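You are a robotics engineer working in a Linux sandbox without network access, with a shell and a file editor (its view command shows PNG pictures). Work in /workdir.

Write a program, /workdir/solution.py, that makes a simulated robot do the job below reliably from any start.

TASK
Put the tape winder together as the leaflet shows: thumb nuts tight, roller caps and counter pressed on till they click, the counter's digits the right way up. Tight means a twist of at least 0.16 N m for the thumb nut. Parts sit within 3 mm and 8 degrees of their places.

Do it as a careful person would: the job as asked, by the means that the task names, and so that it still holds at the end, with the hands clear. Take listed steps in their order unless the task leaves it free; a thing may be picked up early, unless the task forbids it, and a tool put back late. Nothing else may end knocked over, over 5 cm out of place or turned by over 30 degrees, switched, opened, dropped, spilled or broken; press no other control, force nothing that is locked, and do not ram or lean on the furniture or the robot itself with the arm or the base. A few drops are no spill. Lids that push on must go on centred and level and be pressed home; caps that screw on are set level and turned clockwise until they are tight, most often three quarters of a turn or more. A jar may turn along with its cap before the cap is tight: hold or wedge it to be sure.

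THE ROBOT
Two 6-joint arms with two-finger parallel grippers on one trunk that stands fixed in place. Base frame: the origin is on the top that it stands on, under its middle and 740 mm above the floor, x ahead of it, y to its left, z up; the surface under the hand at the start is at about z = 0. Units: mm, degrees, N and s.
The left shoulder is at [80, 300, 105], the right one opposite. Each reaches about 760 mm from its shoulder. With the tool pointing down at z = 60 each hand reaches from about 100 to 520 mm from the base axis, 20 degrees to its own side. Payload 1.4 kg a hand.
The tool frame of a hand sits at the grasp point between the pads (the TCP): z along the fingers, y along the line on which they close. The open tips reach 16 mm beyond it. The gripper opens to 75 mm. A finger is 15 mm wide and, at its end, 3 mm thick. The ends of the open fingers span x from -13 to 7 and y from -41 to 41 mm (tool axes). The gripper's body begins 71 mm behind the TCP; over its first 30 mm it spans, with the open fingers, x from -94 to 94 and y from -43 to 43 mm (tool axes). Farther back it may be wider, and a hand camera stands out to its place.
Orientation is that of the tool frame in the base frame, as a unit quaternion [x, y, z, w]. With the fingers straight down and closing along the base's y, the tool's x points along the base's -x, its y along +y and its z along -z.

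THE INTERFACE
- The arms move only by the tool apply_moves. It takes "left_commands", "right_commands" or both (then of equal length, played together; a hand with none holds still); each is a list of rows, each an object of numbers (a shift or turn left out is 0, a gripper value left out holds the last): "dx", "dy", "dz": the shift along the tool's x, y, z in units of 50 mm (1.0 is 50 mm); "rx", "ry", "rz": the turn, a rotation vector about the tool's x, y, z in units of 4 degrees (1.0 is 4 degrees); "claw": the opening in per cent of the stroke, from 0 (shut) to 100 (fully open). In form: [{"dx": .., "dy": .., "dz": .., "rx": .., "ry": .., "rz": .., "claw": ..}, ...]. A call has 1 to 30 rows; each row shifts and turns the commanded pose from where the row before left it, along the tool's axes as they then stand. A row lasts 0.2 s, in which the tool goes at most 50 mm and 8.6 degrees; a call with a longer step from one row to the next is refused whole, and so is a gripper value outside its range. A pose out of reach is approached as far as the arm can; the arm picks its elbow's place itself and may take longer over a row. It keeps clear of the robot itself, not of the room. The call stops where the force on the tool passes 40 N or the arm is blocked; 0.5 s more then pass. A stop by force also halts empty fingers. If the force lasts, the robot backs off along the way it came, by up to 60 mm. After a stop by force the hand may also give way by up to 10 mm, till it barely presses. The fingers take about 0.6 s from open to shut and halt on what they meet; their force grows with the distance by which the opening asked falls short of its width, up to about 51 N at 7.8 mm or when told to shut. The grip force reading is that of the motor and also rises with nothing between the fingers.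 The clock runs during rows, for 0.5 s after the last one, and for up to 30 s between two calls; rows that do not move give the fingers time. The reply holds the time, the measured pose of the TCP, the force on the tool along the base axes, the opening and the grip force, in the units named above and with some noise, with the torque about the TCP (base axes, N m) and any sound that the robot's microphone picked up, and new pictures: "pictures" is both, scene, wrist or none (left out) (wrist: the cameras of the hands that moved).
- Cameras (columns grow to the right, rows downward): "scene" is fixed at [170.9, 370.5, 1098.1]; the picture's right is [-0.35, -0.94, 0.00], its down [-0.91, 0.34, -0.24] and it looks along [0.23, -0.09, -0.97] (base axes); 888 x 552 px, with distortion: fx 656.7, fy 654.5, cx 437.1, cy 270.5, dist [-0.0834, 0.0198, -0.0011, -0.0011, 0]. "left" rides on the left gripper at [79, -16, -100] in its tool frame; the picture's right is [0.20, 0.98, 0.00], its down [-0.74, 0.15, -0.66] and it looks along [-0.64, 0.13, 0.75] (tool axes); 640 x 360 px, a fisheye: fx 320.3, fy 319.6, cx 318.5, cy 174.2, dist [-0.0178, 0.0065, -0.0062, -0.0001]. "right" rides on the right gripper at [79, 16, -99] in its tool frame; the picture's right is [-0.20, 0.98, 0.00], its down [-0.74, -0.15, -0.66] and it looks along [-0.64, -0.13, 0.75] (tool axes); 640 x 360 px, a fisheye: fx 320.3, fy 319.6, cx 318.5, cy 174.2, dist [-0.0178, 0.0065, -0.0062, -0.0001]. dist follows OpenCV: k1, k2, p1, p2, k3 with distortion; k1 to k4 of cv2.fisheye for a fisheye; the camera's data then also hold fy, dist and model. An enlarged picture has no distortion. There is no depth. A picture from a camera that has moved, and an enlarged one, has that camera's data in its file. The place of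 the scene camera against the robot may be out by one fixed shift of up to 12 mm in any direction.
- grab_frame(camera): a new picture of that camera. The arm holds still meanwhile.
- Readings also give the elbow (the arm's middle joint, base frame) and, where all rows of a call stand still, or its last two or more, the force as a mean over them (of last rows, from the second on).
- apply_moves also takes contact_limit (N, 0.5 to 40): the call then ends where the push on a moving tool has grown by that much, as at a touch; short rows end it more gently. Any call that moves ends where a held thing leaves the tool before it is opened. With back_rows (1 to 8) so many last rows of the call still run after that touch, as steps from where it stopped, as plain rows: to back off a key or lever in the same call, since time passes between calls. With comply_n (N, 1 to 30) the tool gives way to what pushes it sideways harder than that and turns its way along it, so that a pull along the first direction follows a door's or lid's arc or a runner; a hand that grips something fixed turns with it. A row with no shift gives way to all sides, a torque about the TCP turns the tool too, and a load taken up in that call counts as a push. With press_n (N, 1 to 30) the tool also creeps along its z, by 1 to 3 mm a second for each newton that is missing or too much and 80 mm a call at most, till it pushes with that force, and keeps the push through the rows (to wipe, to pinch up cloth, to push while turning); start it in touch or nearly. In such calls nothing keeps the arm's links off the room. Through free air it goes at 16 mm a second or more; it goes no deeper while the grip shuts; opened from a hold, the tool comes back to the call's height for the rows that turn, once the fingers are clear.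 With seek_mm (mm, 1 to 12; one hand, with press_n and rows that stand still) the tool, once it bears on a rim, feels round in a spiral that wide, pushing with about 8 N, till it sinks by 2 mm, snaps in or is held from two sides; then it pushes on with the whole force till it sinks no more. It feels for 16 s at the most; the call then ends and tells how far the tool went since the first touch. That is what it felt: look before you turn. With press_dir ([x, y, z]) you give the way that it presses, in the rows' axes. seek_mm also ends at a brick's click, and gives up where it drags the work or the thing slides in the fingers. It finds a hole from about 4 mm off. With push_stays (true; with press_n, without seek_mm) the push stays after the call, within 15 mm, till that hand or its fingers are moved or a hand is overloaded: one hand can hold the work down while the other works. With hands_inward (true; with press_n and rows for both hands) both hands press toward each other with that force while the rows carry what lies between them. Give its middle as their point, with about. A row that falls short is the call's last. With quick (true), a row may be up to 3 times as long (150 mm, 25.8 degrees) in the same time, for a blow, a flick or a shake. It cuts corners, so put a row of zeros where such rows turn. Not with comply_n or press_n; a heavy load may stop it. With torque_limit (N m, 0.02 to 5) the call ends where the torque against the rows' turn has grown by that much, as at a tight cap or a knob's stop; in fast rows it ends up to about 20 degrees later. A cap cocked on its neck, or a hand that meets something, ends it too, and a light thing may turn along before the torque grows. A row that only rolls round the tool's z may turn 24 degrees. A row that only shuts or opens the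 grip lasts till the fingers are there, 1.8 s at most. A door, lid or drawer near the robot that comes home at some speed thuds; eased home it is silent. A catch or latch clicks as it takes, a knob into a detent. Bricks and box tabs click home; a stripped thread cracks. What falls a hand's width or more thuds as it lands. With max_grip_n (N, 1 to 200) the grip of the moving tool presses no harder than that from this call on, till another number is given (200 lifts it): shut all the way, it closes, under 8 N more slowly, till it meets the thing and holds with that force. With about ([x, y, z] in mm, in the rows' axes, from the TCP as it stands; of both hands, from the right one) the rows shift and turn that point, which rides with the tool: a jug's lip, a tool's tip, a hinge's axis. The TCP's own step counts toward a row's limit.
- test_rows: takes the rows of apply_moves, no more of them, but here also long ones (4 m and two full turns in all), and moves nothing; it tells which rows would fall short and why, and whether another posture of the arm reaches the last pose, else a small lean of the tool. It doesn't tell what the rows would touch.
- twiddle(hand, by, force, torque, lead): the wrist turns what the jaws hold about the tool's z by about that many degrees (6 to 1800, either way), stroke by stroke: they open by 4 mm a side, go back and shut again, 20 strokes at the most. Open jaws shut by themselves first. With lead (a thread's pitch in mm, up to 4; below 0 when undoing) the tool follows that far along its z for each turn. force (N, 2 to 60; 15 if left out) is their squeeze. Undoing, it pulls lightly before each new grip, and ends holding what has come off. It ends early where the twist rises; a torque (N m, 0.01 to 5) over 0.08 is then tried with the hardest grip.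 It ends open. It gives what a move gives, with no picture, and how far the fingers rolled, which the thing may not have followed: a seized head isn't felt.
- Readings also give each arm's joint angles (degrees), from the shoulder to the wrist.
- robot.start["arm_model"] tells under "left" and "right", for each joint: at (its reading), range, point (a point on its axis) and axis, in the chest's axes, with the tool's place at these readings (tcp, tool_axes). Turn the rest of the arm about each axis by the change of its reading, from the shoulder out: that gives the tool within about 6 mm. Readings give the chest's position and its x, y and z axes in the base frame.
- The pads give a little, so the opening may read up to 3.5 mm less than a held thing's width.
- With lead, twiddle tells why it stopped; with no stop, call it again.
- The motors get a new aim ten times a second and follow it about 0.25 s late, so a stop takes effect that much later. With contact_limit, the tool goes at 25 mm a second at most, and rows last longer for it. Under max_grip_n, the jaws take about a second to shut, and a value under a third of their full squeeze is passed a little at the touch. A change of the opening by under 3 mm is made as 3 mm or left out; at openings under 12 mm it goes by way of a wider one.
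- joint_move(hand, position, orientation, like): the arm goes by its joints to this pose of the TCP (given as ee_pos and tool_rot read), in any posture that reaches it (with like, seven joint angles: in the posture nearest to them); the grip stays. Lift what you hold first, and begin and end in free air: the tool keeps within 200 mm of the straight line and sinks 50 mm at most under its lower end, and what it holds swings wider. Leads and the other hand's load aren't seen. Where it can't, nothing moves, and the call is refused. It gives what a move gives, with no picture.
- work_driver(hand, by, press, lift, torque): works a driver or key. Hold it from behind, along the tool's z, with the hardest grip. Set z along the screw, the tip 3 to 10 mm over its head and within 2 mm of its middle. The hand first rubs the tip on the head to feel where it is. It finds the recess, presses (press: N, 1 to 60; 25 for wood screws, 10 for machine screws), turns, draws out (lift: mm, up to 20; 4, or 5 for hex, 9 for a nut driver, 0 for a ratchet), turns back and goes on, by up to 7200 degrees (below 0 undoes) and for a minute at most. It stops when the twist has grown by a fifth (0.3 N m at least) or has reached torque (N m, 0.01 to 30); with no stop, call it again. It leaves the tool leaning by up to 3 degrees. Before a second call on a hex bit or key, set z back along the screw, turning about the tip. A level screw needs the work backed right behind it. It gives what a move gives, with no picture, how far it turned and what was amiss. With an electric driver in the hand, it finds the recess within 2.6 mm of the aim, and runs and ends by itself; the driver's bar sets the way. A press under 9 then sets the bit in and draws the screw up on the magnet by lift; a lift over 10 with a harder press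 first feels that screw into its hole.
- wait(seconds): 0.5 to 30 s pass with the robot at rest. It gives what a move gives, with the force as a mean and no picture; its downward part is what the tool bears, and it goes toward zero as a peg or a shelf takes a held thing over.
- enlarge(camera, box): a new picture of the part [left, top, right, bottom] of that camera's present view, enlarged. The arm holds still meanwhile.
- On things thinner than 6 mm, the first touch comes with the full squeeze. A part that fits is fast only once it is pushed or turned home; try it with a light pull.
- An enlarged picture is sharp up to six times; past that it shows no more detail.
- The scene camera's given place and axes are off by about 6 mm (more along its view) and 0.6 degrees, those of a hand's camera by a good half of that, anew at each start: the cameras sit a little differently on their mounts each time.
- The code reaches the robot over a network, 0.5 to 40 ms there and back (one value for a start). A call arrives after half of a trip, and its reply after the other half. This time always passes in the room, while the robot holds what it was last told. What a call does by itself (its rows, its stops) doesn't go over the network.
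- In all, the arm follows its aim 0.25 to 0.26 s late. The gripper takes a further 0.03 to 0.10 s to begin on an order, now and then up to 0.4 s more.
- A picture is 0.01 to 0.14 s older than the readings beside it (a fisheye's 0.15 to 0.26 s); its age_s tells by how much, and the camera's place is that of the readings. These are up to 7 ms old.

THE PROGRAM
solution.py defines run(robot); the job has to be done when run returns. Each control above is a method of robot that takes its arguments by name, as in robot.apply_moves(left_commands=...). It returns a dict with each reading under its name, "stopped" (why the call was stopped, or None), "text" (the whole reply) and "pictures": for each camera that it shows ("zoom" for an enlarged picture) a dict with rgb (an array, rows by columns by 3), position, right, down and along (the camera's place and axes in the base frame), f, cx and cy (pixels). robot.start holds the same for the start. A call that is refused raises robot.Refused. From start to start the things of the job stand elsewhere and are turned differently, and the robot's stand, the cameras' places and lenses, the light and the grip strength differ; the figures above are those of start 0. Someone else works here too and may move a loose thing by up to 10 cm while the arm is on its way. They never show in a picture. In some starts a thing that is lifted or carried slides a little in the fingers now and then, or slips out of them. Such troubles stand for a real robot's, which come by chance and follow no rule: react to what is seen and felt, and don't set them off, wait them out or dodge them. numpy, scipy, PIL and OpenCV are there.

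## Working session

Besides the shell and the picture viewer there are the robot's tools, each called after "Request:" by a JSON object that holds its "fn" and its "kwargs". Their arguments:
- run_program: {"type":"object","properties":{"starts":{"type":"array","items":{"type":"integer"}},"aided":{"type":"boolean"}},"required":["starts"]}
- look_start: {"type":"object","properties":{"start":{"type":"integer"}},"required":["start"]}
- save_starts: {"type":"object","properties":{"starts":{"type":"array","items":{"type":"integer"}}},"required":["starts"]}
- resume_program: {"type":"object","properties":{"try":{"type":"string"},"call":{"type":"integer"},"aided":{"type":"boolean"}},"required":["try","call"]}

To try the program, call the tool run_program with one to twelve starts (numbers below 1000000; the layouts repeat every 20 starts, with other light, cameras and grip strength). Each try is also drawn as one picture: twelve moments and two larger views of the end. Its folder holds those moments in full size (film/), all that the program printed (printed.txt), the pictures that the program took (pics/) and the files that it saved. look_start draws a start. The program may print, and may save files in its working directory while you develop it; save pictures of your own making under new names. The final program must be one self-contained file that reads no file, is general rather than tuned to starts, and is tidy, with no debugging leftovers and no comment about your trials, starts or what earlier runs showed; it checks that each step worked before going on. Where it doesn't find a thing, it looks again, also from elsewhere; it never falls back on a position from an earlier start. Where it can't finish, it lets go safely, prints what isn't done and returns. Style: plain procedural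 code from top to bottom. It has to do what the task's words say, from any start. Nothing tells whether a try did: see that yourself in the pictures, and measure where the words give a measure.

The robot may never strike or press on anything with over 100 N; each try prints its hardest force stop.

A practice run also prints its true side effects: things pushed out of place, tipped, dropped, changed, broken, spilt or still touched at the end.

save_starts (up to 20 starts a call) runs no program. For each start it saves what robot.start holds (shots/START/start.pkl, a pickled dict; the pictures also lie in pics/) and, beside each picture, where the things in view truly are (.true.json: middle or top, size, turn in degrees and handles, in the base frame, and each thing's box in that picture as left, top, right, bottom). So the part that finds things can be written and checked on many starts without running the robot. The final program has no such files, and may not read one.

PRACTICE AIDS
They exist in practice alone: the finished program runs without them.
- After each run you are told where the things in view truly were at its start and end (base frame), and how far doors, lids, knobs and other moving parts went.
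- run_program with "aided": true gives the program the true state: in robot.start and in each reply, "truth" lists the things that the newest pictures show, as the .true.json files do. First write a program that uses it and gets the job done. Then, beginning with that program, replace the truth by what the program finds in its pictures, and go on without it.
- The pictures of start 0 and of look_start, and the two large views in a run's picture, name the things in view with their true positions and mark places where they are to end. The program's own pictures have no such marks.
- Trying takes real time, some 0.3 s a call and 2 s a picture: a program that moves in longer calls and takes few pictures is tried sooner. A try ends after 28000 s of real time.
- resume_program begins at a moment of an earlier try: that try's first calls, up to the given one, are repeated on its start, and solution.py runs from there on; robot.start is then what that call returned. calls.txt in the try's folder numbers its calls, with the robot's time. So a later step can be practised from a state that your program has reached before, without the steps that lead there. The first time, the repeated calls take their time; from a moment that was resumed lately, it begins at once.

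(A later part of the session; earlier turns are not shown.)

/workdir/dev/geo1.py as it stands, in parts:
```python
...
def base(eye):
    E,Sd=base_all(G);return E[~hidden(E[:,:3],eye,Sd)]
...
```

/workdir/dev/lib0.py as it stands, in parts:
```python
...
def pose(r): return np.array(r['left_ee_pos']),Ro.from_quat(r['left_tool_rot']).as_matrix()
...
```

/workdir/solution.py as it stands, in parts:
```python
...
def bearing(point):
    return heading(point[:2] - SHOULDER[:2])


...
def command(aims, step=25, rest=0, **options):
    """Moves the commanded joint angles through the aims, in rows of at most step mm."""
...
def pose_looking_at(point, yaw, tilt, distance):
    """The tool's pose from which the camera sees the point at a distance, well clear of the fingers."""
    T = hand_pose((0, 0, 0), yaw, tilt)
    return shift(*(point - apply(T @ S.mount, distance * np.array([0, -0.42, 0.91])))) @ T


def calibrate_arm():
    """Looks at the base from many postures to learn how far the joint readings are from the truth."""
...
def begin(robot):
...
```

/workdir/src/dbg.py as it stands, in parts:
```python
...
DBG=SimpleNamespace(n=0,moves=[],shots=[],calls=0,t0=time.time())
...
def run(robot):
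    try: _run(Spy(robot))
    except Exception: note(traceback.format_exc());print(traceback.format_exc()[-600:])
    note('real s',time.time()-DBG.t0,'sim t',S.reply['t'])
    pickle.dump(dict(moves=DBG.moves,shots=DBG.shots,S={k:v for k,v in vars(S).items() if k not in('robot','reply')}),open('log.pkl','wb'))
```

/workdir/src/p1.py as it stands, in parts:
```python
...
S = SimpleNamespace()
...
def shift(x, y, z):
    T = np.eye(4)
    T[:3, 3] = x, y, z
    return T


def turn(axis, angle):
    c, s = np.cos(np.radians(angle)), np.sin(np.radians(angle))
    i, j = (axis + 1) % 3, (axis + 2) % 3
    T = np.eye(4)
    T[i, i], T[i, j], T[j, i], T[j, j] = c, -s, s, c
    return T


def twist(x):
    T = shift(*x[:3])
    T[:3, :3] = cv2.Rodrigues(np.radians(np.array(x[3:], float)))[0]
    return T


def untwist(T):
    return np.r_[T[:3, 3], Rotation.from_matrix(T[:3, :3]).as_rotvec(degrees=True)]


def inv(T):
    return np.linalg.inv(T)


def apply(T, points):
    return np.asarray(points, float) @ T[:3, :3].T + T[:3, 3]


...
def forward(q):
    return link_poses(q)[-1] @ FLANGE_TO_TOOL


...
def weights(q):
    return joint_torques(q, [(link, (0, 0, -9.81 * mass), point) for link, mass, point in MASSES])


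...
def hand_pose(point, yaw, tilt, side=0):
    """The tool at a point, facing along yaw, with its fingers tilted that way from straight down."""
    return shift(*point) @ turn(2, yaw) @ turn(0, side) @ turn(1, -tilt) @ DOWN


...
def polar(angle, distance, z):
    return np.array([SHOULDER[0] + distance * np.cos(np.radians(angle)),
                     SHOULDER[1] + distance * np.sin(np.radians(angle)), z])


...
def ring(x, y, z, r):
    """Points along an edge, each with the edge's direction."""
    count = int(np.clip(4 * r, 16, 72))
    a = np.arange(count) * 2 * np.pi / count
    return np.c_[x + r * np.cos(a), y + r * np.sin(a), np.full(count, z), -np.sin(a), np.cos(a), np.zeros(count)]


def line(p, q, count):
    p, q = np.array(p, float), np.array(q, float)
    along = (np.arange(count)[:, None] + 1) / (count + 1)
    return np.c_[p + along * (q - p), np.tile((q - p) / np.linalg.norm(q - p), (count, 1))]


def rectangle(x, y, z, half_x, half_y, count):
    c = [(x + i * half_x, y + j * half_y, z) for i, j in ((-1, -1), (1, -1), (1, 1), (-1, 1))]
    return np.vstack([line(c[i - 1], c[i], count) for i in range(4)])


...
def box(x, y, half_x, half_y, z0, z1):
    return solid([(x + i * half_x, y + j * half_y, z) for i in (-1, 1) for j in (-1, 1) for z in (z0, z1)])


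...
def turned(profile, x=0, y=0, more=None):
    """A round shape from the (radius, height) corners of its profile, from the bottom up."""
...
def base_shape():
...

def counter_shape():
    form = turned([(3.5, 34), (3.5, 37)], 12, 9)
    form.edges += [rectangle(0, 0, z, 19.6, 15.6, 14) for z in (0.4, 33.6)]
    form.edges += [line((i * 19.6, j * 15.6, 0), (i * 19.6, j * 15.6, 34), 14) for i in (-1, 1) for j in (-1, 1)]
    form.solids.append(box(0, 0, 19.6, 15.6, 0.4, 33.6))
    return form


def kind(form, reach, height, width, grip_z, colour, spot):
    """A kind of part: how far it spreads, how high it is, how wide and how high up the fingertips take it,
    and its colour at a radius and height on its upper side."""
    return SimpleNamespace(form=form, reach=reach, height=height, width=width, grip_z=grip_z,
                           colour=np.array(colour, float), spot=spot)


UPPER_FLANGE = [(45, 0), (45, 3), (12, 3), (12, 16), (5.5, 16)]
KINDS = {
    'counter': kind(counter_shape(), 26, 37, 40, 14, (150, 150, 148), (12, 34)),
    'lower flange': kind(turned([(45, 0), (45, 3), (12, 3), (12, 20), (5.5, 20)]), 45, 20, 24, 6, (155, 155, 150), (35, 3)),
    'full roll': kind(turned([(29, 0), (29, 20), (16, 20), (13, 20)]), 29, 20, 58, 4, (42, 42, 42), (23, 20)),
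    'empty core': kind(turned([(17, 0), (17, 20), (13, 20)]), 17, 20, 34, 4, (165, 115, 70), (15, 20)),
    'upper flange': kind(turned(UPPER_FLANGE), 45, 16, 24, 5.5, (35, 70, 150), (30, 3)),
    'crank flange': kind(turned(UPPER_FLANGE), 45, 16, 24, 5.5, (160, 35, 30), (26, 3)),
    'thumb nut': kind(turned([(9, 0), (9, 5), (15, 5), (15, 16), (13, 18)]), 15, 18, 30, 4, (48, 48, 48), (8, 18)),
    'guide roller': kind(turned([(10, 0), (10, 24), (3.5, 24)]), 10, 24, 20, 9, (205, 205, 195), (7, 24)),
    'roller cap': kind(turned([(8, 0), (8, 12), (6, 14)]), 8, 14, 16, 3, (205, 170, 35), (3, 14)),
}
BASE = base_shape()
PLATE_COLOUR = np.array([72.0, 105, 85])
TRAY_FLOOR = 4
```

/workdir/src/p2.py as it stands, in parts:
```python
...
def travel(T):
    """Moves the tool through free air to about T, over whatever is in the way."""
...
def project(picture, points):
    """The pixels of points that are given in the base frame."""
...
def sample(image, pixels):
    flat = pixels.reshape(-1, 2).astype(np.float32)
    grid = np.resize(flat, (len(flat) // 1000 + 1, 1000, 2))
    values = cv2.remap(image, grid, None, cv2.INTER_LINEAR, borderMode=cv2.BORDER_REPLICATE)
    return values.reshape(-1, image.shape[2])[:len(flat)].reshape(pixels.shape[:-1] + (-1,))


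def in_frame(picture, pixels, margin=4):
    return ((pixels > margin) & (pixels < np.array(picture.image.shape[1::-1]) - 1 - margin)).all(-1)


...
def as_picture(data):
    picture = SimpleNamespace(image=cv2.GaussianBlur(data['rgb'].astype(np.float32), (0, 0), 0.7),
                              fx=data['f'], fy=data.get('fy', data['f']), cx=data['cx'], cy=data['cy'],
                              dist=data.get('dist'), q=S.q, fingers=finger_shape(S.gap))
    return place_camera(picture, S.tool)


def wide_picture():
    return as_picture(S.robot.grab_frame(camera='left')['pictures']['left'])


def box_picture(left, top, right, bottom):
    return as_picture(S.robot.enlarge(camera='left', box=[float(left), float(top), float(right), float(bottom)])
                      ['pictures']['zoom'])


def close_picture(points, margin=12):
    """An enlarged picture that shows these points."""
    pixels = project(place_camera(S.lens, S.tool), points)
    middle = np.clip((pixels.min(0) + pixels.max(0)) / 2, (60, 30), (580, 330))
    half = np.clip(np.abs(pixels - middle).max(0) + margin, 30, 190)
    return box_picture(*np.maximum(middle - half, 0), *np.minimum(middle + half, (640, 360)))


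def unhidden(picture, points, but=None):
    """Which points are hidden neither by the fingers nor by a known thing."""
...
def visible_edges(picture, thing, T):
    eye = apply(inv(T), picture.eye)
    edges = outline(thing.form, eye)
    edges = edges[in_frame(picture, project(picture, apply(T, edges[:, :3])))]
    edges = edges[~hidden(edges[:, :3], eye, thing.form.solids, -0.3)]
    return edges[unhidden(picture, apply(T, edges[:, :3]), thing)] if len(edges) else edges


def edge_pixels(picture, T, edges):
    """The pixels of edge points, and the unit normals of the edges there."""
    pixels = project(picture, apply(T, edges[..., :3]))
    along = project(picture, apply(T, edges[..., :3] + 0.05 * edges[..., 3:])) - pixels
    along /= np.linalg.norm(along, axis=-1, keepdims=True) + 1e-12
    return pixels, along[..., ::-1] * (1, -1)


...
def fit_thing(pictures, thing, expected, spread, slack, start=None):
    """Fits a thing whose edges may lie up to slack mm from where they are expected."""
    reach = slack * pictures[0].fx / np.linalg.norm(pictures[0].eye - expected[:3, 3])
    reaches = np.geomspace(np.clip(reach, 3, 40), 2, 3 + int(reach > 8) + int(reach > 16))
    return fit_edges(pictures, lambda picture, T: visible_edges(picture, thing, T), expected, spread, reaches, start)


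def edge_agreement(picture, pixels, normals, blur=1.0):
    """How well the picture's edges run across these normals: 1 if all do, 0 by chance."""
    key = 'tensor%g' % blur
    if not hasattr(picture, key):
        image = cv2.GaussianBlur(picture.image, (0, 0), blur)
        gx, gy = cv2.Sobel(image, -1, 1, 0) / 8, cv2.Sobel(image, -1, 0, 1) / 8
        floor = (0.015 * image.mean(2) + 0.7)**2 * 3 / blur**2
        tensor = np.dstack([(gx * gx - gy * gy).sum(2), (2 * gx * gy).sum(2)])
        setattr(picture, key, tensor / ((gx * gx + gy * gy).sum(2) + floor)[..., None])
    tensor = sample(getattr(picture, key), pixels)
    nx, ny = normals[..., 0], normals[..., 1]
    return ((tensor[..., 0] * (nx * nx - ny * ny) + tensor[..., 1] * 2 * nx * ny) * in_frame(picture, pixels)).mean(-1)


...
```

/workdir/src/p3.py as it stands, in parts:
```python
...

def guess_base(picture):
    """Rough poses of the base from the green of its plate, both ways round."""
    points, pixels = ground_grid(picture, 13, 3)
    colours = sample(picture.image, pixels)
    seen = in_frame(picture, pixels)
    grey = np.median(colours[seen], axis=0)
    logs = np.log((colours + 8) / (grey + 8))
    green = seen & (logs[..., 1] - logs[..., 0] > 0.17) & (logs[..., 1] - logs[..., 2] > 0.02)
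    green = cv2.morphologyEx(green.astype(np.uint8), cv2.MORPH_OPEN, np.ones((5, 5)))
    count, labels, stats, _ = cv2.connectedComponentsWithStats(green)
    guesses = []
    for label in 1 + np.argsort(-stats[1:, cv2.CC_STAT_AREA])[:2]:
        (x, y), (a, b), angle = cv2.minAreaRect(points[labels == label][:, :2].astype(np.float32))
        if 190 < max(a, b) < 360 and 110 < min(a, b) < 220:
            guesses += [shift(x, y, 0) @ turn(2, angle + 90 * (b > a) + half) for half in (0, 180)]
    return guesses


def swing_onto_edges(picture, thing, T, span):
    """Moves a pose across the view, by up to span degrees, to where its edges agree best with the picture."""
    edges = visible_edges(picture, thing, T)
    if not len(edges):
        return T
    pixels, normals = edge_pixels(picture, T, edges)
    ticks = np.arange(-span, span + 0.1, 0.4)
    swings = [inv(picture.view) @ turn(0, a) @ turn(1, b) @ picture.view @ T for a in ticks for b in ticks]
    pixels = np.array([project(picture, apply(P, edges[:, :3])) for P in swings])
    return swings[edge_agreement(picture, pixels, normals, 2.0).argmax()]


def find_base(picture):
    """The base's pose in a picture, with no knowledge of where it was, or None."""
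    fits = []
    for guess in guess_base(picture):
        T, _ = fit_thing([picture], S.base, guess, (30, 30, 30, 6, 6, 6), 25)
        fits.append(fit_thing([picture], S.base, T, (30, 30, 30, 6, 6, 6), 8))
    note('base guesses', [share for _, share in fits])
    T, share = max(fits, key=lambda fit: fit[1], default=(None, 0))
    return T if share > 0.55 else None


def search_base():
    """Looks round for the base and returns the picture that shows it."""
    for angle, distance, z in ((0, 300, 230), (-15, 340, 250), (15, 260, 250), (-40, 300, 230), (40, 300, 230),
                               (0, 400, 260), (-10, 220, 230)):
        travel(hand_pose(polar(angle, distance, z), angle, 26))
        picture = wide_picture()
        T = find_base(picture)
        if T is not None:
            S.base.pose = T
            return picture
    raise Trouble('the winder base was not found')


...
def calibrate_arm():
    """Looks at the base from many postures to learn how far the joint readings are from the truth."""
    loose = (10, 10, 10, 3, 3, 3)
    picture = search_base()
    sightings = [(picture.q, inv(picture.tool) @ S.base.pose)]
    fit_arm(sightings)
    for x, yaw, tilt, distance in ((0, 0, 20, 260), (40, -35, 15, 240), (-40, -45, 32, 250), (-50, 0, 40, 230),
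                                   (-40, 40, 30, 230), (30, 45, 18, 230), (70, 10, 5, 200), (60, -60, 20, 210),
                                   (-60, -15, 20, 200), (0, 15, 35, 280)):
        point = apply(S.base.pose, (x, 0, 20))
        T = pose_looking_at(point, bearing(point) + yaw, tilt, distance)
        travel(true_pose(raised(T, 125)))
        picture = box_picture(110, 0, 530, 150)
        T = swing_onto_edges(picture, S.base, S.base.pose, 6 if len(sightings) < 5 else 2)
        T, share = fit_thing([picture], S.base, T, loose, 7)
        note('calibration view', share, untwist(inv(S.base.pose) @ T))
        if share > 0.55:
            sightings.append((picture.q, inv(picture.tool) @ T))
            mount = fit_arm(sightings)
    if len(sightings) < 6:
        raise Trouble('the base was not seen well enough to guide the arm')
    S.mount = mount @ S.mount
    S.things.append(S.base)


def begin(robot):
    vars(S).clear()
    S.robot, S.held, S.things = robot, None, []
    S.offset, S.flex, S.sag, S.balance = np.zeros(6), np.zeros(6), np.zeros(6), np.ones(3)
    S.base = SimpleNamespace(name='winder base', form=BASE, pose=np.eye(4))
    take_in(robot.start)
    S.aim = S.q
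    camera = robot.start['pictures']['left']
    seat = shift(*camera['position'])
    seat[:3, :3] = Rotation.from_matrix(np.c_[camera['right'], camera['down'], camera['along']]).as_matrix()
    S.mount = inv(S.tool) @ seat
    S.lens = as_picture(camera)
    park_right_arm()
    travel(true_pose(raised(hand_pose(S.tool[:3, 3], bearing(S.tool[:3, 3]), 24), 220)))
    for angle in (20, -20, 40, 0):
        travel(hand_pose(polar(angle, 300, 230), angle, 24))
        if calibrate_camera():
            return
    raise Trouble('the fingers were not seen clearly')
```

View /workdir/pics/s.png

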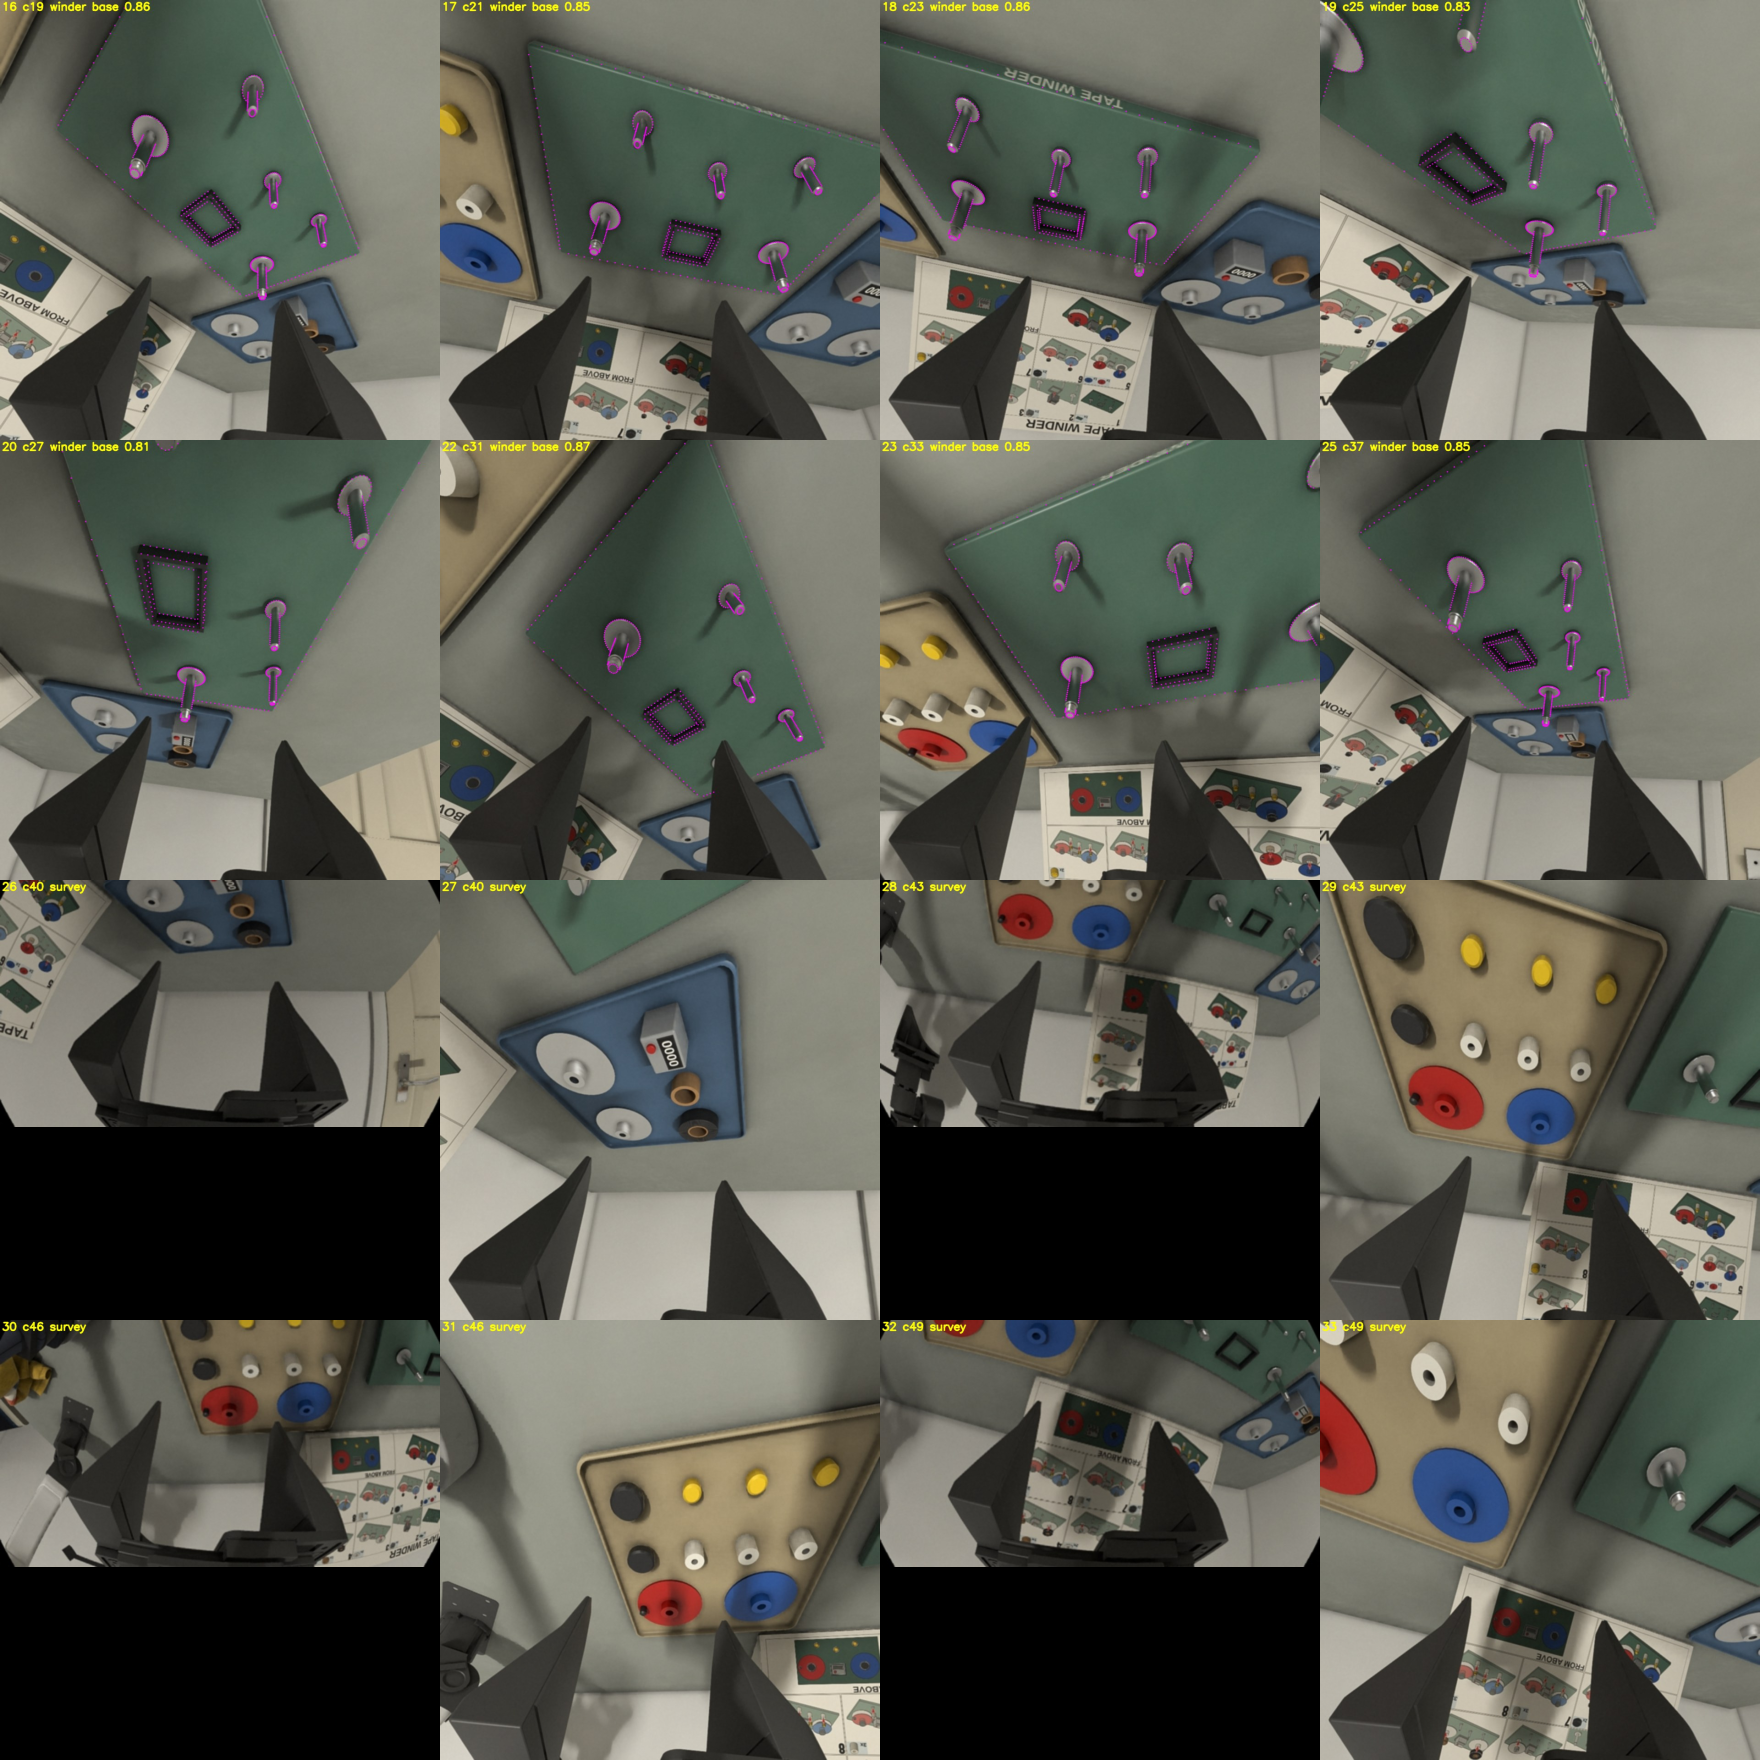

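```bash
cd /workdir; python3 - <<'E'
import re
p=open('src/p2.py').read()
p=p.replace('''def wide_picture():
    return as_picture(S.robot.grab_frame(camera='left')['pictures']['left'])


''','')
p=p.replace('''def close_picture(''','''def wide_picture():
    return box_picture(110, 0, 530, 150)


def close_picture(''')
i=p.index('def edge_agreement');
p=p[:i]+'''def edge_directions(image, blur):
    """The direction of the edge at each pixel, as the cosine and sine of twice its angle; zero where there is none."""
    image = cv2.GaussianBlur(image, (0, 0), blur)
    gx, gy = cv2.Sobel(image, -1, 1, 0) / 8, cv2.Sobel(image, -1, 0, 1) / 8
    floor = 3 * ((0.02 * image.mean(2) + 1) / blur)**2
    doubled = np.dstack([(gy * gy - gx * gx).sum(2), (-2 * gx * gy).sum(2)])
    return doubled / ((gx * gx + gy * gy).sum(2) + floor)[..., None]


def doubled(x, y):
    return np.stack([x * x - y * y, 2 * x * y], -1)


def colour_gap(colours, wanted):
    """How unlike the wanted colour these are, with little weight on brightness; under 1 is alike."""
    ratio = np.log((colours * S.balance + 12) / (wanted + 12))
    return np.sqrt(ratio.var(-1) / 0.15**2 + (ratio.mean(-1) / 0.6)**2)


def view_from_above(picture, middle, half, z, step):
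    """The picture laid out on a level plane round a middle: the plane's points, their colours, and which are seen."""
    ticks = np.arange(-half, half, step)
    points = np.stack(np.broadcast_arrays(middle[0] + ticks[None], middle[1] + ticks[:, None], z), -1)
    pixels = project(picture, points)
    return points, sample(picture.image, pixels), in_frame(picture, pixels)


def middle_of_view(picture):
    ray = inv(picture.view)[:3, :3] @ (0, -0.4, 1)
    return picture.eye - ray * picture.eye[2] / ray[2]


def correlate(image, points, values, step):
    """For each cell, the mean of the image at the points round it, times their values."""
    cells = np.round(points[:, :2] / step).astype(int)
    half = np.abs(cells).max()
    kernel = np.zeros((2 * half + 1, 2 * half + 1), np.float32)
    np.add.at(kernel, (cells[:, 1] + half, cells[:, 0] + half), values / len(cells))
    return cv2.filter2D(image.astype(np.float32), -1, kernel, borderType=cv2.BORDER_CONSTANT)

'''
open('src/p2.py','w').write(p)
p=open('src/p3.py').read()
a=p.index('def guess_base');b=p.index('def find_base')
p=p[:a]+'''def guess_base(picture):
    """Rough poses of the base from the green of its plate, both ways round."""
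    points, colours, seen = view_from_above(picture, middle_of_view(picture), 380, 13, 4)
    logs = np.log((colours + 8) / (np.percentile(colours[seen], 70, axis=0) + 8))
    green = seen & (logs[..., 1] - logs[..., 0] > 0.17) & (logs[..., 1] - logs[..., 2] > 0.02)
    votes = green - 0.4 * (seen & ~green & (logs.mean(-1) > -0.8))
    plate = np.array([(x, y, 0) for x in range(-134, 135, 4) for y in range(-78, 79, 4)])
    scores = np.array([correlate(votes, apply(turn(2, yaw), plate), 1, 4) for yaw in range(0, 180, 3)])
    yaw, row, column = np.unravel_index(scores.argmax(), scores.shape)
    if scores.max() < 0.3:
        return []
    return [shift(*points[row, column, :2], 0) @ turn(2, 3 * yaw + half) for half in (0, 180)]


def swing_onto_edges(picture, thing, T, span):
    """Moves a pose across the view, by up to span degrees, to where its edges agree best with the picture."""
    edges = visible_edges(picture, thing, T)
    if not len(edges):
        return T
    normals = edge_pixels(picture, T, edges)[1]
    ticks = np.arange(-span, span + 0.1, 0.4)
    swings = [inv(picture.view) @ turn(0, a) @ turn(1, b) @ picture.view @ T for a in ticks for b in ticks]
    pixels = np.array([project(picture, apply(P, edges[:, :3])) for P in swings])
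    agreement = sample(edge_directions(picture.image, 2), pixels) * -doubled(*normals.T)
    return swings[(agreement.sum(-1) * in_frame(picture, pixels)).sum(-1).argmax()]


'''+p[b:]
p=p.replace('''        T, _ = fit_thing([picture], S.base, guess, (30, 30, 30, 6, 6, 6), 25)
''','''        T, _ = fit_thing([picture], S.base, swing_onto_edges(picture, S.base, guess, 3), (30, 30, 30, 6, 6, 6), 20)
''')
a=p.index("    for angle, distance, z in ((0, 300, 230)");b=p.index("        picture = wide_picture()")
p=p[:a]+'''    for angle, distance, z, tilt in ((0, 250, 200, 20), (-15, 210, 190, 16), (15, 320, 220, 25), (-40, 250, 200, 20),
                                     (40, 250, 200, 20), (0, 370, 220, 28)):
        travel(hand_pose(polar(angle, distance, z), angle, tilt))
'''+p[b:]
p=p.replace("picture = box_picture(110, 0, 530, 150)","picture = wide_picture()")
p=p.replace('''        travel(hand_pose(polar(angle, 300, 230), angle, 24))''','''        travel(hand_pose(polar(angle, 250, 200), angle, 20))''').replace("for angle in (20, -20, 40, 0)","for angle in (25, 50, -20, 0)").replace("24), 220)))","20), 200)))")
p=p.replace('''    S.things.append(S.base)
''','''    S.things.append(S.base)
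    plate = apply(T, [(x, y, 14) for x in range(-120, 121, 10) for y in range(-70, 71, 10)])
    pixels = project(picture, plate)
    S.balance = PLATE_COLOUR / np.median(sample(picture.image, pixels[in_frame(picture, pixels)]), axis=0)
''')
open('src/p3.py','w').write(p)
E
cat > src/p4.py <<'E'

# ---------------------------------------------------------------- finding the parts

def new_part(name, pose):
    return SimpleNamespace(name=name, pose=pose, seat=None, **vars(KINDS[name]))


def colour_misfit(picture, part, T):
    """How unlike its kind a part at T is in colour."""
    points = apply(T, part.patch)
    pixels = project(picture, points)
    seen = in_frame(picture, pixels) & unhidden(picture, points, part)
    return np.median(colour_gap(sample(picture.image, pixels[seen]), part.colour)) if seen.mean() > 0.3 else 9


def guess_parts(picture, name, middle, half):
    """Rough poses of upright parts of a kind, from the colour and the edges of their upper side."""
    sort = KINDS[name]
    level, step = sort.patch[0, 2], 1.25 if sort.reach < 40 else 2
    points, colours, seen = view_from_above(picture, middle, half, TRAY_FLOOR + level, step)
    directions = edge_directions(colours, 0.9) * seen[..., None]
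    alike = (colour_gap(colours, sort.colour) < 1.3) & seen
    edges = np.vstack(sort.form.edges)
    edges = edges[(np.abs(edges[:, 2] - level) < 2.1) & (edges[:, 5] == 0)]
    yaws = range(0, 360, 10 if name == 'counter' else 360)
    scores = []
    for yaw in yaws:
        spots, along = apply(turn(2, yaw), edges[:, :3]), doubled(*apply(turn(2, yaw), edges[:, 3:]).T[:2])
        score = sum(correlate(directions[..., k], spots, along[:, k], step) for k in (0, 1))
        scores.append(score * (correlate(alike, apply(turn(2, yaw), sort.patch), 1, step) > 0.55))
    best, guesses = np.max(scores, axis=0), []
    while best.max() > 0.25 and len(guesses) < 6:
        row, column = np.unravel_index(best.argmax(), best.shape)
        yaw = yaws[np.argmax([score[row, column] for score in scores])]
        guesses.append(shift(*points[row, column, :2], TRAY_FLOOR) @ turn(2, yaw))
        cv2.circle(best, (int(column), int(row)), int(1.3 * sort.reach / step), 0, -1)
    return guesses


def spot_parts(picture, name, middle=None, half=300):
    """The loose upright parts of a kind that a picture shows."""
    found = []
    for guess in guess_parts(picture, name, middle_of_view(picture) if middle is None else middle, half):
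        part = new_part(name, guess)
        part.pose, share = fit_thing([picture], part, guess, (4, 4, 2, 0.2, 0.2, 6), 2.5)
        note('spot', name, part.pose[:3, 3], share, colour_misfit(picture, part, part.pose))
        if share > 0.55 and colour_misfit(picture, part, part.pose) < 1.2:
            found.append(part)
    return found

E
python3 - <<'E'
p=open('/workdir/src/p1.py').read()
a=p.index('def counter_shape');b=p.index('BASE = base_shape()')
p=p[:a]+'''def counter_shape():
    form = turned([(3.5, 34), (3.5, 37)], 11, 9)
    form.edges += [rectangle(0, 0, z, 19.6, 15.6, 14) for z in (0.4, 33.6)] + [rectangle(0, -5, 34, 16, 7, 12)]
    form.edges += [line((i * 19.6, j * 15.6, 0), (i * 19.6, j * 15.6, 34), 14) for i in (-1, 1) for j in (-1, 1)]
    form.solids.append(box(0, 0, 19.6, 15.6, 0.4, 33.6))
    return form


def kind(form, reach, height, width, grip_z, colour, patch):
    """A kind of part: how far it spreads and how high it is, how wide it is and at what height the fingertips
    take it, and its colour at a patch of points on its upper side."""
    return SimpleNamespace(form=form, reach=reach, height=height, width=width, grip_z=grip_z,
                           colour=np.array(colour, float), patch=patch[:, :3])


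UPPER_FLANGE = [(45, 0), (45, 3), (12, 3), (12, 16), (5.5, 16)]
KINDS = {
    'counter': kind(counter_shape(), 26, 37, 40, 14, (150, 150, 148), rectangle(-6, 9, 34, 9, 3, 5)),
    'lower flange': kind(turned([(45, 0), (45, 3), (12, 3), (12, 20), (5.5, 20)]),
                         45, 20, 24, 6, (155, 155, 150), ring(0, 0, 3, 38)),
    'full roll': kind(turned([(29, 0), (29, 20), (16, 20), (13, 20)]), 29, 20, 58, 4, (42, 42, 42), ring(0, 0, 20, 23)),
    'empty core': kind(turned([(17, 0), (17, 20), (13, 20)]), 17, 20, 34, 4, (165, 115, 70), ring(0, 0, 20, 15)),
    'upper flange': kind(turned(UPPER_FLANGE), 45, 16, 24, 5.5, (35, 70, 150), ring(0, 0, 3, 30)),
    'crank flange': kind(turned(UPPER_FLANGE), 45, 16, 24, 5.5, (160, 35, 30), ring(0, 0, 3, 26)),
    'thumb nut': kind(turned([(9, 0), (9, 5), (15, 5), (15, 16), (13, 18)]),
                      15, 18, 30, 4, (48, 48, 48), ring(0, 0, 18, 9)),
    'guide roller': kind(turned([(10, 0), (10, 24), (3.5, 24)]), 10, 24, 20, 9, (205, 205, 195), ring(0, 0, 24, 7)),
    'roller cap': kind(turned([(8, 0), (8, 12), (6, 14)]), 8, 14, 16, 3, (205, 170, 35), ring(0, 0, 14, 4)),
}
'''+p[b:]
open('/workdir/src/p1.py','w').write(p)
E
cat > dev/off.py <<'E'
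import glob,os,sys,pickle,time,json
sys.path.insert(0,'/workdir/dev');from sheet import sheet
src=''.join(open(f).read() for f in sorted(glob.glob('/workdir/src/p?.py')))+'\nif "run" not in globals():\n    def run(r): pass\n'+open('/workdir/src/dbg.py').read()
exec(src)
def note(*w): print(*[round(float(x),2) if isinstance(x,(float,np.floating)) else x for x in w])
os.makedirs('/workdir/runs/off',exist_ok=True);os.chdir('/workdir/runs/off')
def load(run):
    D=pickle.load(open(sorted(glob.glob('/workdir/runs/'+run+'*'))[-1]+'/log.pkl','rb'));vars(S).update(D['S'])
    for s in D['shots']: s['pics']=[SimpleNamespace(**{**p,'image':p['image'].astype(np.float32)}) for p in s['pics']]
    return D
E
cat > dev/o1.py <<'E'
exec(open('/workdir/dev/off.py').read())
D=load('010_start0');S.held=None
sv=[s['pics'][0] for s in D['shots'] if s['name']=='survey']
for p in sv[1:4:2]:
    t=time.time()
    for n in KINDS: spot_parts(p,n)
    print(time.time()-t)
E
python3 dev/o1.py
```

```text
spot counter [566.78 436.05   2.86] 0.66 0.11
spot counter [718.46 455.21   4.47] 0.36 0.25
spot counter [634.63 476.05   3.78] 0.2 1.28
spot counter [643.06 378.82   3.31] 0.32 0.19
spot counter [705.03 417.86   4.18] 0.23 0.19
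spot counter [563.46 495.59   3.86] 0.29 1.29
spot lower flange [665.41 363.93   3.14] 0.85 0.13
spot lower flange [748.98 449.35   3.32] 0.85 0.12
spot full roll [673.22 543.07   2.33] 0.94 0.31
spot full roll [640.93 572.35   3.86] 0.23 1.14
spot full roll [575.25 434.51   4.01] 0.28 1.18
spot empty core [618.7  487.67   3.21] 0.98 0.51
spot empty core [674.24 541.38   3.49] 0.49 1.24
spot thumb nut [645.08 576.65   4.09] 0.36 1.27
spot thumb nut [565.93 441.76   3.57] 0.41 1.3
spot thumb nut [726.93 221.31   4.7 ] 0.44 0.71
spot thumb nut [640.28 518.46   4.34] 0.24 0.88
spot thumb nut [553.28 419.58   3.84] 0.22 0.87
spot thumb nut [506.62 446.13   4.57] 0.29 1.27
spot guide roller [744.62 446.49   4.81] 0.47 0.49
spot guide roller [661.3  364.17   4.03] 0.45 0.37
spot guide roller [575.94 423.6    4.07] 0.41 0.7
spot guide roller [635.67 364.99   3.84] 0.31 0.62
spot guide roller [587.76 441.13   3.57] 0.44 0.47
spot guide roller [573.63 452.83   3.92] 0.45 0.75
2.1412055492401123
spot counter [589.44   0.83   3.86] 0.39 0.71
spot counter [407.31  20.27   4.19] 0.28 0.49
spot counter [376.52  42.16   4.03] 0.25 1.15
spot counter [221.1   60.3    3.95] 0.16 1.04
spot counter [498.85 -76.56   4.01] 0.48 0.68
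spot counter [305.46 114.8    4.41] 0.26 0.99
spot lower flange [221.66 126.15   5.12] 0.16 0.96
spot lower flange [270.18  75.23   3.4 ] 0.21 0.96
spot lower flange [183.36  -5.37   4.  ] 0.12 0.97
spot lower flange [229.04  32.92   4.61] 0.14 0.96
spot lower flange [137.39  40.3    4.13] 0.06 0.96
spot lower flange [309.66 120.83   3.97] 0.2 1.25
spot full roll [553.42   0.21   3.32] 0.43 0.73
spot full roll [359.31 221.47   5.57] 0.37 0.76
spot full roll [248.1  186.8    3.37] 0.13 1.15
spot empty core [224.93  51.29   3.98] 0.11 1.29
spot empty core [262.23  84.7    3.82] 0.19 1.17
spot empty core [225.01 158.     4.19] 0.08 1.13
spot empty core [255.52 171.73   3.98] 0.11 1.3
spot empty core [179.15  91.73   4.09] 0.05 1.11
spot empty core [261.08 -84.9    4.52] 0.33 1.11
spot upper flange [344.72  44.63   4.36] 0.97 0.93
spot crank flange [260.2  -40.84   5.11] 0.99 0.46
spot thumb nut [137.71  48.02   4.67] 0.31 0.13
spot thumb nut [183.45   4.49   5.66] 0.8 0.13
spot thumb nut [362.65 221.77   4.05] 0.74 1.27
spot thumb nut [254.32 173.95   3.84] 0.22 1.14
spot thumb nut [ 540.34 -122.97    3.96] 0.39 0.96
spot thumb nut [467.75  36.58   3.87] 0.47 0.92
spot guide roller [224.37  45.64   5.05] 0.99 0.18
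spot guide roller [300.88 122.34   3.65] 0.97 0.41
spot guide roller [262.57  83.83   4.23] 0.95 0.19
spot guide roller [357.64 224.03   4.21] 0.57 1.04
spot guide roller [517.04 -98.39   3.8 ] 0.5 0.48
spot guide roller [220.03  57.49   4.35] 0.29 0.59
spot roller cap [217.2  128.11   3.61] 0.45 0.08
spot roller cap [180.33  89.02   4.03] 0.9 0.16
spot roller cap [256.64 166.17   3.53] 0.81 0.89
2.362452983856201
```

```bash
cd /workdir; cat > dev/o2.py <<'E'
exec(open('/workdir/dev/off.py').read())
D=load(sys.argv[1]);S.held=None
print(untwist(S.base.pose))
sh=[s for s in D['shots'] if s['name']=='winder base' and s['share']>.7 and s['pics'][0].dist is None]
sg=[(s['pics'][0].q,inv(s['pics'][0].tool)@s['T']) for s in sh]
mv={m['call']:m for m in D['moves']};calls=sorted(mv)
dirs=[]
for s in sh:
    c=[k for k in calls if k<=s['call']];m=mv[c[-1]];dirs.append(np.sign(m['aim']-m['q']))
level=S.base.pose;loads=[weights(q) for q,_ in sg]
for name,sz,st,sb,sf in(('z0',.5,.02,1e-4,1),('zfree',20,.02,1e-4,1),('tilt',20,2,1e-4,1),('backlash',20,.02,.2,1),('flex',20,.02,1e-4,5),('both',20,.02,.2,5)):
    spread=np.r_[1e-3,[4]*5,np.array([1e-3,.06,.15,.7,1.5,1])*sf,30,30,sz,st,st,10,[.15]*3,[.3]*3,[sb]*6]
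    uf=np.array([0,.09,.1,.9,1,0])
    def mis(x):
        x=x*spread;tb,mo=inv(level@twist(x[12:18])),twist(x[18:24])
        return np.concatenate([untwist(tb@forward(q+x[:6]+(uf+x[6:12])*l+x[24:]*d)@mo@seen)/(.8,.8,.8,.2,.2,.2) for (q,seen),l,d in zip(sg,loads,dirs)])
    r=least_squares(lambda x:np.r_[mis(x),x],np.zeros(30));x=r.x*spread
    print(name,round(r.cost,1),'off',x[:6],'flex',uf+x[6:12],'base',x[12:18],'mount',x[18:24],'bl',x[24:],'rms',mis(r.x).reshape(-1,6).std(0)*(.8,.8,.8,.2,.2,.2))
M=D['moves']
for a,b in zip(M,M[1:]):
    if np.abs(b['aim']-a['aim']).max()>1: print(b['call'],np.sign(b['q']-a['q']).astype(int),b['aim']-b['q'],weights(b['q'])[1:5],b['F'])
E
python3 dev/o2.py 010_start0
```

```text
[ 408.41  300.66   -0.01   -0.      0.   -130.45]
z0 23.7 off [-0.   -1.48  1.68  5.4   0.53  0.25] flex [-0.    0.08  0.07  0.58 -0.28 -0.  ] base [ 0.96 -0.98  0.03 -0.    0.   -0.16] mount [-0.08  0.02  0.03 -0.21 -0.07 -0.07] bl [-0. -0.  0. -0. -0. -0.] rms [0.95 0.75 0.58 0.08 0.1  0.21]
zfree 23.6 off [-0.   -1.49  1.34  5.73  0.54  0.23] flex [ 0.    0.08  0.07  0.59 -0.26 -0.  ] base [ 1.02 -1.06  1.48 -0.    0.   -0.18] mount [-0.08  0.02  0.03 -0.2  -0.08 -0.06] bl [-0. -0.  0.  0. -0. -0.] rms [0.93 0.75 0.58 0.08 0.1  0.21]
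tilt 23.1 off [-0.   -1.23  1.39  5.77  0.69  0.15] flex [-0.    0.08  0.05  0.53 -0.23  0.01] base [ 0.46 -1.81  0.48 -0.28  0.02 -0.21] mount [-0.09  0.02  0.03 -0.2  -0.05 -0.05] bl [-0. -0.  0.  0. -0. -0.] rms [0.93 0.74 0.52 0.07 0.09 0.22]
backlash 7.9 off [-0.   -1.13  0.79  5.9   0.41  0.09] flex [0.   0.09 0.08 0.47 0.33 0.07] base [ 0.06  0.24  1.88 -0.    0.   -0.38] mount [-0.04 -0.    0.02 -0.22 -0.09  0.01] bl [-0.21 -0.11 -0.02 -0.01 -0.07 -0.05] rms [0.3  0.33 0.18 0.06 0.07 0.14]
flex 23.0 off [-0.   -1.37  1.54  5.63  0.55  0.23] flex [-0.    0.07  0.04  0.56 -0.6   0.16] base [ 0.74 -0.78  1.2  -0.    0.   -0.18] mount [-0.07  0.02  0.02 -0.2  -0.03 -0.07] bl [-0. -0.  0. -0. -0. -0.] rms [0.93 0.74 0.59 0.07 0.1  0.21]
both 7.5 off [-0.   -1.03  0.6   5.89  0.4   0.05] flex [ 0.    0.08  0.11  0.36 -0.05  1.75] base [-0.2   0.56  1.79 -0.    0.   -0.42] mount [-0.04 -0.    0.01 -0.21 -0.04  0.  ] bl [-0.21 -0.11 -0.02 -0.02 -0.09 -0.05] rms [0.28 0.32 0.19 0.05 0.07 0.14]
2 [ 1 -1 -1 -1  1 -1] [ 0.31 -0.76  1.05 -0.94  0.6  -0.21] [6.66 5.8  0.53 0.  ] [1.4, 0.5, 2.9]
3 [-1 -1  1  1  1 -1] [-0.32 -0.51  0.17  0.49  0.35  0.41] [ 5.39  5.75  0.51 -0.  ] [1.5, 0.2, 2.1]
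10 [ 1 -1  1 -1  1  1] [ 0.26 -0.42  0.17 -0.5  -0.53 -0.6 ] [ 5.13  5.81  0.55 -0.  ] [1.9, -0.3, 2.7]
12 [ 1  1 -1  1 -1 -1] [ 0.1   0.36 -0.23  0.22 -0.5  -0.54] [6.69 5.58 0.55 0.  ] [-3.3, 1.3, -4.7]
14 [-1 -1  1  1 -1 -1] [-0.51 -0.91  0.73 -0.47  0.22  0.74] [3.94 5.53 0.53 0.  ] [0.9, 0.2, 2.2]
16 [ 1  1 -1 -1  1  1] [ 0.52  0.21 -0.25 -0.19  0.03 -0.23] [ 5.24  5.82  0.56 -0.  ] [-0.7, 1.3, -0.5]
18 [-1  1  1 -1 -1  1] [-0.51  0.53  0.63 -0.84 -0.33  0.31] [6.41 6.18 0.57 0.01] [2.8, -0.8, 3.2]
20 [ 1  1 -1  1 -1 -1] [ 0.23  0.33 -0.43  0.46 -0.45 -0.39] [7.01 6.04 0.39 0.05] [-2.6, 0.4, -0.9]
22 [-1 -1  1 -1 -1 -1] [-0.23 -0.79  0.75 -1.3  -0.47 -0.21] [6.77 6.18 0.51 0.19] [1.6, -0.5, -0.6]
24 [ 1 -1  1 -1  1  1] [ 0.32 -0.61  0.57 -0.57  0.54  0.41] [4.28 6.66 0.99 0.01] [2.1, 1.5, 1.6]
26 [ 1  1 -1  1  1  1] [ 0.4   0.6  -0.82  0.8   0.54  0.37] [ 6.77  6.28  0.59 -0.14] [-1.8, 0.9, -0.6]
28 [ 1  1 -1  1 -1  1] [ 0.24  0.59 -0.6   0.52 -0.65  0.19] [ 6.87  6.08  0.41 -0.07] [-2.1, 0.7, -1.1]
30 [ 1  1 -1  1 -1 -1] [ 0.35  0.67 -0.7   0.67 -0.58 -0.34] [8.59 5.9  0.22 0.01] [-3.7, 1.1, -1.7]
32 [-1 -1  1 -1 -1 -1] [-0.32 -0.84  0.62 -0.52 -0.57 -0.53] [6.86 6.03 0.35 0.11] [1.1, -0.1, 0.4]
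34 [-1  1 -1 -1  1  1] [-0.24  0.84 -0.93 -0.37  0.64  0.44] [8.84 6.24 0.56 0.04] [-3.7, -0.1, -0.5]
36 [ 1 -1  1 -1  1  1] [ 0.82 -0.4   0.6  -0.87  1.05  0.83] [ 2.97  6.43  0.83 -0.08] [2.4, 1.1, 1.2]
38 [-1  1 -1  1 -1 -1] [-0.06  0.77 -0.68  0.82 -0.36 -0.36] [10.24  6.27  0.87  0.  ] [-5.1, -1.2, -2.5]
41 [ 1 -1  1  1  1 -1] [ 0.69 -0.99  0.82  0.37 -0.04 -0.2 ] [ 5.29  5.93  0.52 -0.  ] [2.0, -0.8, 1.0]
44 [ 1 -1  1 -1 -1  1] [ 0.32 -0.37  0.09 -0.36 -0.47 -0.42] [4.81 6.03 0.46 0.01] [1.5, -2.2, 1.5]
47 [-1  1 -1 -1 -1 -1] [-0.21  0.41 -0.3  -0.49  0.24  0.38] [7.   6.16 0.58 0.  ] [0.6, -0.9, 0.4]
```

```bash
cd /workdir; cat > src/t2.py <<'E'
def run(robot):
    begin(robot)
    calibrate_arm()
    DBG.draw=False
    pt=apply(S.base.pose,(0,0,20))
    travel(pose_looking_at(pt,bearing(pt),20,200))
    S.rec=[]
    T=S.base.pose
    for j in range(6):
        for d in [.2]*7+[-.2]*12+[.2]*7:
            a=S.aim.copy();a[j]+=d
            command([a],rest=1)
            p=box_picture(160,20,480,200)
            T,share=fit_thing([p],S.base,T,(10,10,10,3,3,3),1.5)
            S.rec.append((j,a,S.q,inv(p.tool)@T,share,S.reply['left_contact_force'],S.reply['left_wrist_torque']))
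E
cat src/p?.py src/t2.py src/dbg.py > solution.py
```

```text
(no output)
```

Request:
{"fn": "run_program", "kwargs": {"starts": [1]}}

```text
start 1: the program ran to its end; ended at 203 s after 344 calls; force stops 0; side effects: none; picture: runs/011_start1/film.png
truly, at the start (base frame, mm): winder base middle [373.0, 290.0, 34.0], turned -131.0 degrees; lower flange middle [707.0, 445.0, 14.0], turned -135.0 degrees; lower flange middle [622.0, 361.0, 14.0], turned -135.0 degrees; full roll middle [631.0, 539.0, 14.0], turned -135.0 degrees; upper flange middle [304.0, 42.0, 12.0], turned -135.0 degrees; empty core middle [576.0, 484.0, 14.0], turned -135.0 degrees; crank flange middle [219.0, -42.0, 12.0], turned -135.0 degrees; guide roller middle [260.0, 120.0, 16.0], turned -135.0 degrees; guide roller middle [222.0, 82.0, 16.0], turned -135.0 degrees; guide roller middle [184.0, 44.0, 16.0], turned -135.0 degrees; thumb nut middle [99.0, 47.0, 13.0], turned 135.0 degrees; thumb nut middle [143.0, 3.0, 13.0], turned 135.0 degrees; roller cap middle [216.0, 164.0, 11.0], turned 135.0 degrees; roller cap middle [178.0, 126.0, 11.0], turned 135.0 degrees; roller cap middle [140.0, 88.0, 11.0], turned 135.0 degrees; counter middle [525.0, 433.0, 23.0], turned -135.0 degrees
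truly, at the end (base frame, mm): winder base middle [373.0, 290.0, 34.0], turned -131.0 degrees; lower flange middle [707.0, 445.0, 14.0], turned -135.0 degrees; lower flange middle [622.0, 361.0, 14.0], turned -135.0 degrees; full roll middle [631.0, 539.0, 14.0], turned -135.0 degrees; upper flange middle [304.0, 42.0, 12.0], turned -135.0 degrees; empty core middle [576.0, 484.0, 14.0], turned -135.0 degrees; crank flange middle [219.0, -42.0, 12.0], turned -135.0 degrees; guide roller middle [260.0, 120.0, 16.0], turned -135.0 degrees; guide roller middle [222.0, 82.0, 16.0], turned -135.0 degrees; guide roller middle [184.0, 44.0, 16.0], turned -135.0 degrees; thumb nut middle [99.0, 47.0, 13.0], turned 135.0 degrees; thumb nut middle [143.0, 3.0, 13.0], turned 135.0 degrees; roller cap middle [216.0, 164.0, 11.0], turned 135.0 degrees; roller cap middle [178.0, 126.0, 11.0], turned 135.0 degrees; roller cap middle [140.0, 88.0, 11.0], turned 135.0 degrees; counter middle [525.0, 433.0, 23.0], turned -135.0 degrees
```

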